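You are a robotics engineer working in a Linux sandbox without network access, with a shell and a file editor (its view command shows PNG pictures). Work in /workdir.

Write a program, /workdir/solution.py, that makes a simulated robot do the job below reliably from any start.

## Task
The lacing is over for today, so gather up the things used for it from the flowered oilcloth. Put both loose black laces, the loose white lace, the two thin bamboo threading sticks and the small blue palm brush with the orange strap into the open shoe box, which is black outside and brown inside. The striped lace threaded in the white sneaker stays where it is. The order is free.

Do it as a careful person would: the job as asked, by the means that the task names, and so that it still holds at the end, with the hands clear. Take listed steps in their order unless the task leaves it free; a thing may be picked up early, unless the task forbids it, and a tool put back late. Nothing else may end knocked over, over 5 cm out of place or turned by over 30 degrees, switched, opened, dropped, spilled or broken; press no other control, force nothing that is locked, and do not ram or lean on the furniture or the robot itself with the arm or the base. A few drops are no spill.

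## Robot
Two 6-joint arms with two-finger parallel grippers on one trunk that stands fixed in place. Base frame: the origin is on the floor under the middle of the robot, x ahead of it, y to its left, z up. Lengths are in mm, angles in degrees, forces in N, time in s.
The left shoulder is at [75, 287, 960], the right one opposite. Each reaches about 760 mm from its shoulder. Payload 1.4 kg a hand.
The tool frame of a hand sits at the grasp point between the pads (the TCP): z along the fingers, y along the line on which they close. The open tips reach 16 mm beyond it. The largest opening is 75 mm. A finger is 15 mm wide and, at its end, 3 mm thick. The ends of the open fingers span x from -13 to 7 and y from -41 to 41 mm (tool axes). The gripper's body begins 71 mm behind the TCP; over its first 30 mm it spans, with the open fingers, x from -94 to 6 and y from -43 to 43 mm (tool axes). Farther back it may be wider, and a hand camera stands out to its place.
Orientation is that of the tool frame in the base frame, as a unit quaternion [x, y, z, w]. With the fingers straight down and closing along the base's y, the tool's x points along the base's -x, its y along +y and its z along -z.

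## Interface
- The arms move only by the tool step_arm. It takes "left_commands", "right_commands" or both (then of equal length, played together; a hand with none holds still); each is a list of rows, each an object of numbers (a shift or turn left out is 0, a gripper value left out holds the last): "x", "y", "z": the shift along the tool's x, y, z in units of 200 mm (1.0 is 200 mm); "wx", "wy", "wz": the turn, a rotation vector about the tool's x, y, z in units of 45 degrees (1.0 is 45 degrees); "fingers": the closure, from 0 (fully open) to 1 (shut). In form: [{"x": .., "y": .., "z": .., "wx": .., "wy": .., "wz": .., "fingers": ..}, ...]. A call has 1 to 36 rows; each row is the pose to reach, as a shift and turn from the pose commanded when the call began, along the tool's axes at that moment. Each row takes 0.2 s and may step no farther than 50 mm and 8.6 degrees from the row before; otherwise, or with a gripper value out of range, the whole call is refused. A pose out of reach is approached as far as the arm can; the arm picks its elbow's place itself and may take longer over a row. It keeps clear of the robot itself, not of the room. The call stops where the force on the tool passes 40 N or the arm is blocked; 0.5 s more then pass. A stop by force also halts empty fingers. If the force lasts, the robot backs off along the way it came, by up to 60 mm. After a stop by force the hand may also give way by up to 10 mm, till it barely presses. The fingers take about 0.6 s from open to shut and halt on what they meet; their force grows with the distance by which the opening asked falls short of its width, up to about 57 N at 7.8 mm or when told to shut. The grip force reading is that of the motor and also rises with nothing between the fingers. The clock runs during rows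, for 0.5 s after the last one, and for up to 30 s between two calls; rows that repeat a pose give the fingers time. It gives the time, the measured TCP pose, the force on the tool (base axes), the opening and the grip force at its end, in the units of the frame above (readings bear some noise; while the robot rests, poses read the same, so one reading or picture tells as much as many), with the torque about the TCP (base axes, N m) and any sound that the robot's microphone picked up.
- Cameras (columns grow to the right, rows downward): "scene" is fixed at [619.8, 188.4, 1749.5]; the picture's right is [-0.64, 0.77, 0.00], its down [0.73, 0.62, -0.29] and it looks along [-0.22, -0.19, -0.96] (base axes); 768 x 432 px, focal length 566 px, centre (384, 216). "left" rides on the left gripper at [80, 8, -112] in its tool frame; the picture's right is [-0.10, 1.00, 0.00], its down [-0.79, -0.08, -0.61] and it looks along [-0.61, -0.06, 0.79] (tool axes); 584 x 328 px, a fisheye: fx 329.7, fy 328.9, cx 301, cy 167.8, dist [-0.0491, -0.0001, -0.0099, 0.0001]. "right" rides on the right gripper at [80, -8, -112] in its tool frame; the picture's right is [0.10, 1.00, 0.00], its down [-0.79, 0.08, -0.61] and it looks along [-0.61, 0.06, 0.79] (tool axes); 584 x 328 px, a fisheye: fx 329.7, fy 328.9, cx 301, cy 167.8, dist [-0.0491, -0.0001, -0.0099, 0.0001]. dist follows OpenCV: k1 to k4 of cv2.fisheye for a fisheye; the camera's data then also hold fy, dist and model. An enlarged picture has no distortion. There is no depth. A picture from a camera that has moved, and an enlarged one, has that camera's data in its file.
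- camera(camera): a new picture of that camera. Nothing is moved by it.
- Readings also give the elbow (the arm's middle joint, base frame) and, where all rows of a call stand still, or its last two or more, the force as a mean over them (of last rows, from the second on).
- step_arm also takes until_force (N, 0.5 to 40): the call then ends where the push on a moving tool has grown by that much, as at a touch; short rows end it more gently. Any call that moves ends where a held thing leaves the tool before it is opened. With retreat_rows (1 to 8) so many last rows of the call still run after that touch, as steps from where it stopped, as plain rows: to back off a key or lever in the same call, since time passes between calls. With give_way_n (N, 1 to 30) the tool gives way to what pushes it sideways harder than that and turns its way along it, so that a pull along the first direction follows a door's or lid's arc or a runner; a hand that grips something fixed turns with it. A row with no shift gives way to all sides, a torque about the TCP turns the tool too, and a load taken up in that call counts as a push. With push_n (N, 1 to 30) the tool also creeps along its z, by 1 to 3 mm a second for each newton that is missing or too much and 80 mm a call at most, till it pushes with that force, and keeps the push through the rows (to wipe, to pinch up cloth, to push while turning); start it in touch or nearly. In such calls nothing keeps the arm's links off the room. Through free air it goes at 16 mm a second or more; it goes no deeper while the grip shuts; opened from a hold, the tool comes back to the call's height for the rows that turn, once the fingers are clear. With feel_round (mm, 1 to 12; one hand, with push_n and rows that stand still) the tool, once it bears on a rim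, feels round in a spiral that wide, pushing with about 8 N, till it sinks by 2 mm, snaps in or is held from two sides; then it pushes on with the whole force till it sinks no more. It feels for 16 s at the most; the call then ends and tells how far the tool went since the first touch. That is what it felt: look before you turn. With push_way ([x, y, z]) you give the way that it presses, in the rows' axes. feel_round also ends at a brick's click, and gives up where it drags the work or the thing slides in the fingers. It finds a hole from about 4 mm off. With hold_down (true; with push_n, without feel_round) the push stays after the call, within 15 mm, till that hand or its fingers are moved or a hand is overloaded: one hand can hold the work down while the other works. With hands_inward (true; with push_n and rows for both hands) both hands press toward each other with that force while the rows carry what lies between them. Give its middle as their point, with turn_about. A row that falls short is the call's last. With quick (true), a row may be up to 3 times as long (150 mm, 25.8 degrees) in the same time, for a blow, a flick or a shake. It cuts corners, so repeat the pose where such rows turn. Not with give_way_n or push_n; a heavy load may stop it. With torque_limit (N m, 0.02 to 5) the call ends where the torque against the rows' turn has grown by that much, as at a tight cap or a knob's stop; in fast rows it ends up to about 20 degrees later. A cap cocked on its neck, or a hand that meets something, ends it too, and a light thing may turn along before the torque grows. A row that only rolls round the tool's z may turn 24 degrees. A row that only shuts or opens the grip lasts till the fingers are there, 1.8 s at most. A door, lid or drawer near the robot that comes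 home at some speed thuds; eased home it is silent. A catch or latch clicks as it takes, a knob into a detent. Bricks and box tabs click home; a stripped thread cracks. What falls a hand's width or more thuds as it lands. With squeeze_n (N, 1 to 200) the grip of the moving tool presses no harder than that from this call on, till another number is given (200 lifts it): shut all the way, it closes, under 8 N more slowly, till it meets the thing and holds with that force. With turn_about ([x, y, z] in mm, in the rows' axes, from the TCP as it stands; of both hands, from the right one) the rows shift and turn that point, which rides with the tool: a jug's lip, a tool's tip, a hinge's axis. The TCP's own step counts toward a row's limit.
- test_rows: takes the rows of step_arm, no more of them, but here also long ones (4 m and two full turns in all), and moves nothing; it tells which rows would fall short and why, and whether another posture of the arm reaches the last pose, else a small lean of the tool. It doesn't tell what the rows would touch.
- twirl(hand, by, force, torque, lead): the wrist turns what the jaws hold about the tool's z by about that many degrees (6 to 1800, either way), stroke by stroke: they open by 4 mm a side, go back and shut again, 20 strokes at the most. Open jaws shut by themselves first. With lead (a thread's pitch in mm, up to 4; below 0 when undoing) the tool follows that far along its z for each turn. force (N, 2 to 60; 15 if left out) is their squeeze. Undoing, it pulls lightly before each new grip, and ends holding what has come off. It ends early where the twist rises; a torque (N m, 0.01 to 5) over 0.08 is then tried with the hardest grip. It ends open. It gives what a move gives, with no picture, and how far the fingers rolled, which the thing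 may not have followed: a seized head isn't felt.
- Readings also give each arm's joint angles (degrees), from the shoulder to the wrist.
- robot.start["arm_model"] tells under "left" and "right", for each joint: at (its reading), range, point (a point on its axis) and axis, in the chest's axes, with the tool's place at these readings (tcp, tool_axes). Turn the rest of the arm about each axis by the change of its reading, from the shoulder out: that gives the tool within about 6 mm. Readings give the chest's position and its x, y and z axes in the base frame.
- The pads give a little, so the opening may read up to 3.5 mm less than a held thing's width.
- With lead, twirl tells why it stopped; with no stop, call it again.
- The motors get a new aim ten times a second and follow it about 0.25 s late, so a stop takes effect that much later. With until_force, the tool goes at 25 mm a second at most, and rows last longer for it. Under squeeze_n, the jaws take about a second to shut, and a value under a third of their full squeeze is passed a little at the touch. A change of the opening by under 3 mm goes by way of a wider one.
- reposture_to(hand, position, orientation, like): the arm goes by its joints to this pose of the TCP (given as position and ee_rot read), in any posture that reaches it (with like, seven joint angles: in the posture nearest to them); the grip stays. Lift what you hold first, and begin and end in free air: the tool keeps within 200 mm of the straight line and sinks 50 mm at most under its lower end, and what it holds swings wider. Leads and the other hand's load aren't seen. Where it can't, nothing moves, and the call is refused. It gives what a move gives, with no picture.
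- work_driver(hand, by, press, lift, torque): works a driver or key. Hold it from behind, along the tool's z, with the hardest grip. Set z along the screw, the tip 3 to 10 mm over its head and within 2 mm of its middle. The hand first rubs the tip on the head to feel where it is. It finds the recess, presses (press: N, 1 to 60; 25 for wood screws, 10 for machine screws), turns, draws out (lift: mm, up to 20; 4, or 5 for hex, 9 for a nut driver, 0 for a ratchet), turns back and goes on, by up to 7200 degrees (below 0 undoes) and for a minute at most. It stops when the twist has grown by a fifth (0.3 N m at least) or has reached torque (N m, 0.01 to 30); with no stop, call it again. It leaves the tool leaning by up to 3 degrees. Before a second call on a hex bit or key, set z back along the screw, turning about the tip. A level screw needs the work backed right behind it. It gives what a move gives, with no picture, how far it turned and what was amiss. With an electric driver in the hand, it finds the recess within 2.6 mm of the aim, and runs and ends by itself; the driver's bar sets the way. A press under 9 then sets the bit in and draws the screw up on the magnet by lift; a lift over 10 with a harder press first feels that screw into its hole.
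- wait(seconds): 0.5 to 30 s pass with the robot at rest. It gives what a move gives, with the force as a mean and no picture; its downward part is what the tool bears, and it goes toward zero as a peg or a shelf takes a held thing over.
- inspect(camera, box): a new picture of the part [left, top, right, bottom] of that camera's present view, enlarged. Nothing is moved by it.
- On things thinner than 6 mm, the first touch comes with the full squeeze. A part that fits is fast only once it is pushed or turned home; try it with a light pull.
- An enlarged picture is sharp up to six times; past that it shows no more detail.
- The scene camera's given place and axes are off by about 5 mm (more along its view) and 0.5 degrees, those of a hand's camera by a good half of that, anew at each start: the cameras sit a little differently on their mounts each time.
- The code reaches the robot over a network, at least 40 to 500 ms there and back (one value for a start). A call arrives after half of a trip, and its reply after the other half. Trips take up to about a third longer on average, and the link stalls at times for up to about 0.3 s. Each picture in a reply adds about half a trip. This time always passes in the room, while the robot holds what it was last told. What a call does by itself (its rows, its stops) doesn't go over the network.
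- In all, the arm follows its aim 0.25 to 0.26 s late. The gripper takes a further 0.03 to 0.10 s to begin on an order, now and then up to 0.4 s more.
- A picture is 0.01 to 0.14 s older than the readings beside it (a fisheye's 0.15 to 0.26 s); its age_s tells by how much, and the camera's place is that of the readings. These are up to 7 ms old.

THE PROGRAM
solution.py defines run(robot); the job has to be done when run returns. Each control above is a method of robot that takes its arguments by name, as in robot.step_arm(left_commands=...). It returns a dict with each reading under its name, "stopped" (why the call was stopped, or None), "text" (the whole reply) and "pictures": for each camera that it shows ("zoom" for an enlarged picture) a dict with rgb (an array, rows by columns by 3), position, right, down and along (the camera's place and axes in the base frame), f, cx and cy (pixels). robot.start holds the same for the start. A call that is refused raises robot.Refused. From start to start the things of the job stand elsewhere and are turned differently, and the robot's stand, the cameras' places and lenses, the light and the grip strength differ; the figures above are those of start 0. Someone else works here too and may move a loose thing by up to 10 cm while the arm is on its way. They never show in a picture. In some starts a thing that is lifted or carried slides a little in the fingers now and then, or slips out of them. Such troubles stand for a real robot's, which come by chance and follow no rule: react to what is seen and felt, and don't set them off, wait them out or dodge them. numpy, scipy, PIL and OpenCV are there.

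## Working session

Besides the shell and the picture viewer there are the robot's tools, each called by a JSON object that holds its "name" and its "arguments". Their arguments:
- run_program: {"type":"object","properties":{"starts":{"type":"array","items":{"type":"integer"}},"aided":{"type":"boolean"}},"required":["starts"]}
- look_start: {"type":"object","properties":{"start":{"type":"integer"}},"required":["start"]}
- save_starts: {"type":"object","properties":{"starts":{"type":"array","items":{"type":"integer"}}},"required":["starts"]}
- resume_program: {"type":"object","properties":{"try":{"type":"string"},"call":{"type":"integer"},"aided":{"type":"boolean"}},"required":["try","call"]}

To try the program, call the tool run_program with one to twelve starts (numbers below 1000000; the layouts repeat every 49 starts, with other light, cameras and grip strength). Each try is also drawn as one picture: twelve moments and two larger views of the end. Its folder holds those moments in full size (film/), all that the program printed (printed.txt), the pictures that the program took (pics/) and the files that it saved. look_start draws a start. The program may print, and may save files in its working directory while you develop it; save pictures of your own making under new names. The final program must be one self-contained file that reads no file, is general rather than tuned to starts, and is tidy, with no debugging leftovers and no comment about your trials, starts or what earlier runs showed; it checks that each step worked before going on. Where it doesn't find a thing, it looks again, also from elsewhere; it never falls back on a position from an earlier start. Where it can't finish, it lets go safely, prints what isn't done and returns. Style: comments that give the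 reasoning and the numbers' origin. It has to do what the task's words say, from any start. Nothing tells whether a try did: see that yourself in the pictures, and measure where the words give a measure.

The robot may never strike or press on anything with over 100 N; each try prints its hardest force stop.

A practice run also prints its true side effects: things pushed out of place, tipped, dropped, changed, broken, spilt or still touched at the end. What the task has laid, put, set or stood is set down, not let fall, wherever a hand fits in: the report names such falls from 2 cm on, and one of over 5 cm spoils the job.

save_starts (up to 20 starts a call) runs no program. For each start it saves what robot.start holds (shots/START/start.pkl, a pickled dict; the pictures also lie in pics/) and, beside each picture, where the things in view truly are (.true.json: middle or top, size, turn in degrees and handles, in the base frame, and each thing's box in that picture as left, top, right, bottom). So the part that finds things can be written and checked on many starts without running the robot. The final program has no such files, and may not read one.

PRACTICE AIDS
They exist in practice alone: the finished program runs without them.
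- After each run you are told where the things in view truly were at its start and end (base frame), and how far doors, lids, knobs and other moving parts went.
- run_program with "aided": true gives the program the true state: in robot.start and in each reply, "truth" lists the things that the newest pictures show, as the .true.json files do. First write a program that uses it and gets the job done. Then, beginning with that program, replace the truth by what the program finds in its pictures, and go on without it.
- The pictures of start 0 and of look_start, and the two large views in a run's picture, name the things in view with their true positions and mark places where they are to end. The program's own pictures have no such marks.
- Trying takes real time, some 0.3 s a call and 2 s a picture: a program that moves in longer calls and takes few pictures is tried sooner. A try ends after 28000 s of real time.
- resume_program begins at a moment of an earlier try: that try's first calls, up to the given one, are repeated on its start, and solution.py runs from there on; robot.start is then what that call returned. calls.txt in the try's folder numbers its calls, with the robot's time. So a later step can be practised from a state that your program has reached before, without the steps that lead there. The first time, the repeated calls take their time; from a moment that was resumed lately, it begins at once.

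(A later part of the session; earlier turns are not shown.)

View /workdir/v/ends033.png

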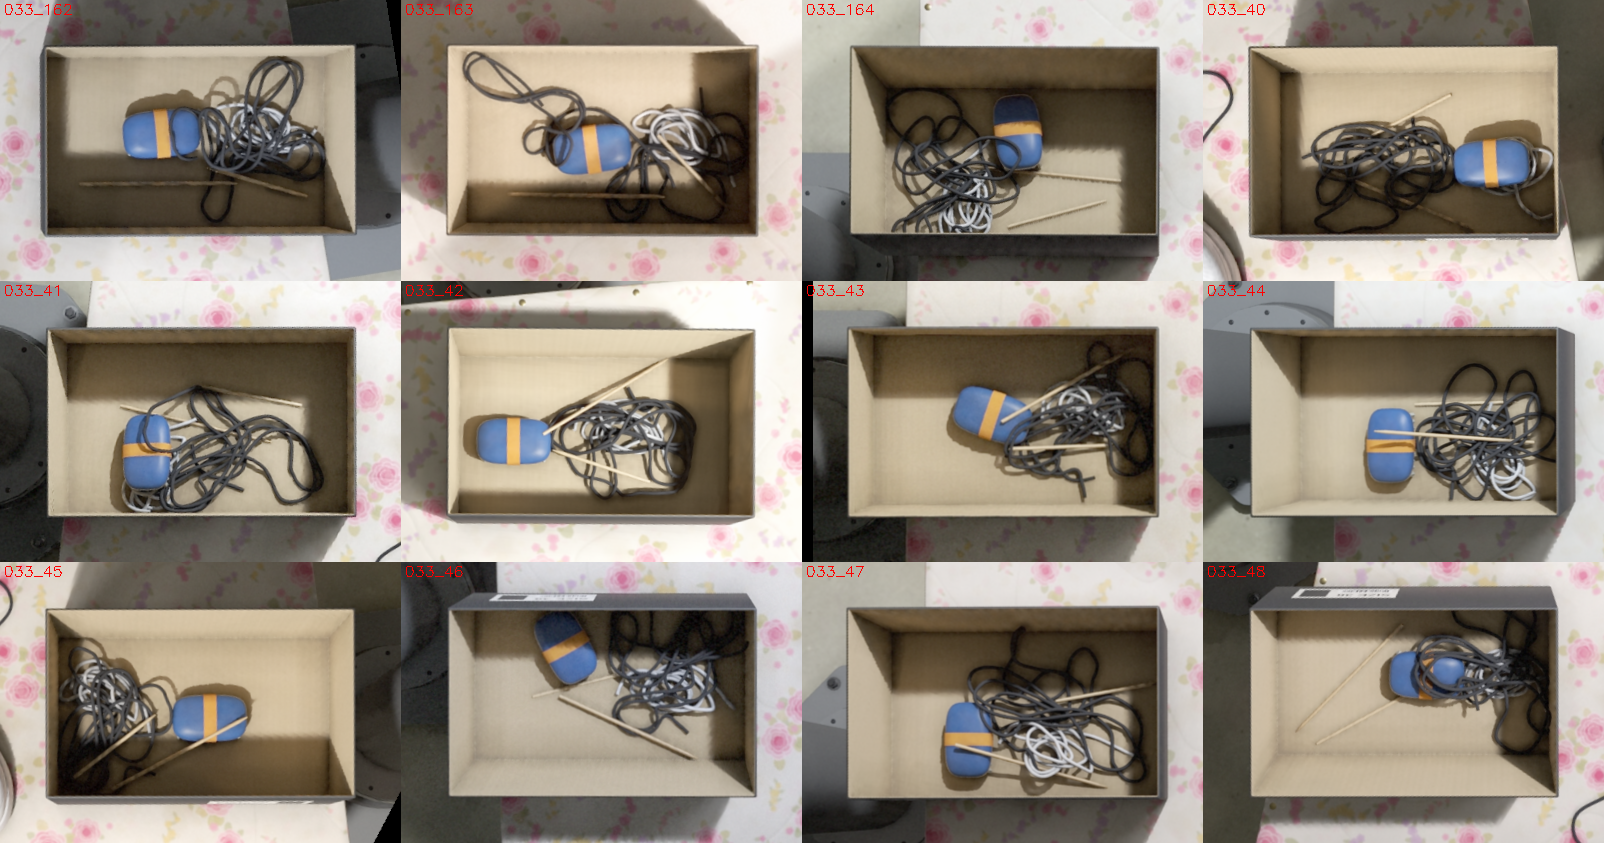

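View /workdir/v/b.png

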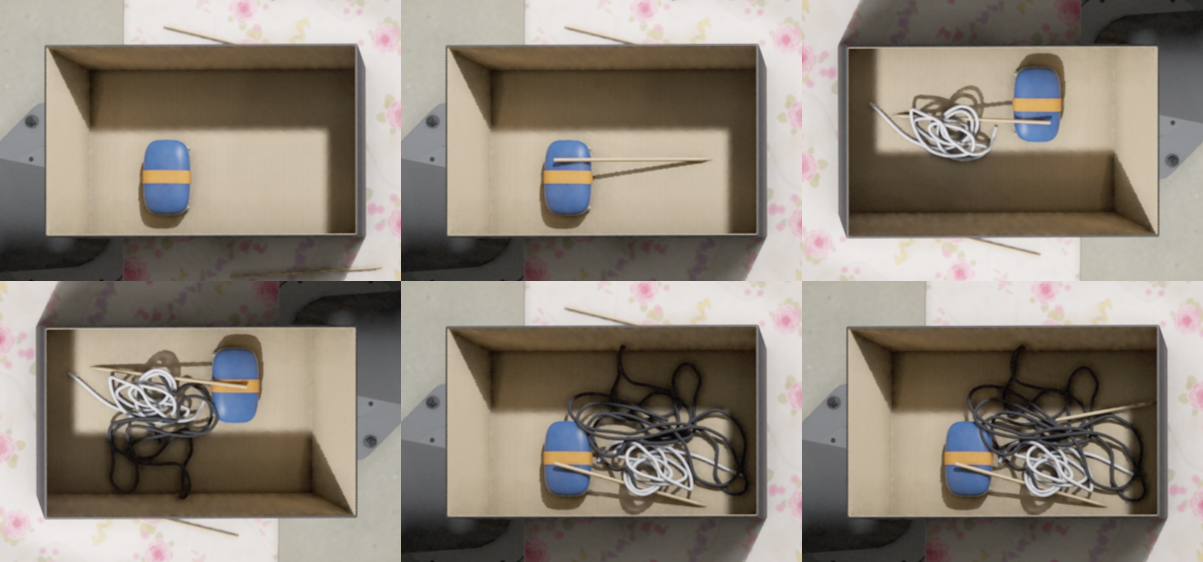

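```bash
cd /workdir && cmp solution.py v/solution_final_candidate.py && echo "same as tested" && python3 -m py_compile solution.py && wc -l solution.py && grep -nE "open\(|pickle|imwrite|imread|\.save\(|np\.load|truth" solution.py || true
```

```text
same as tested
1516 solution.py
```

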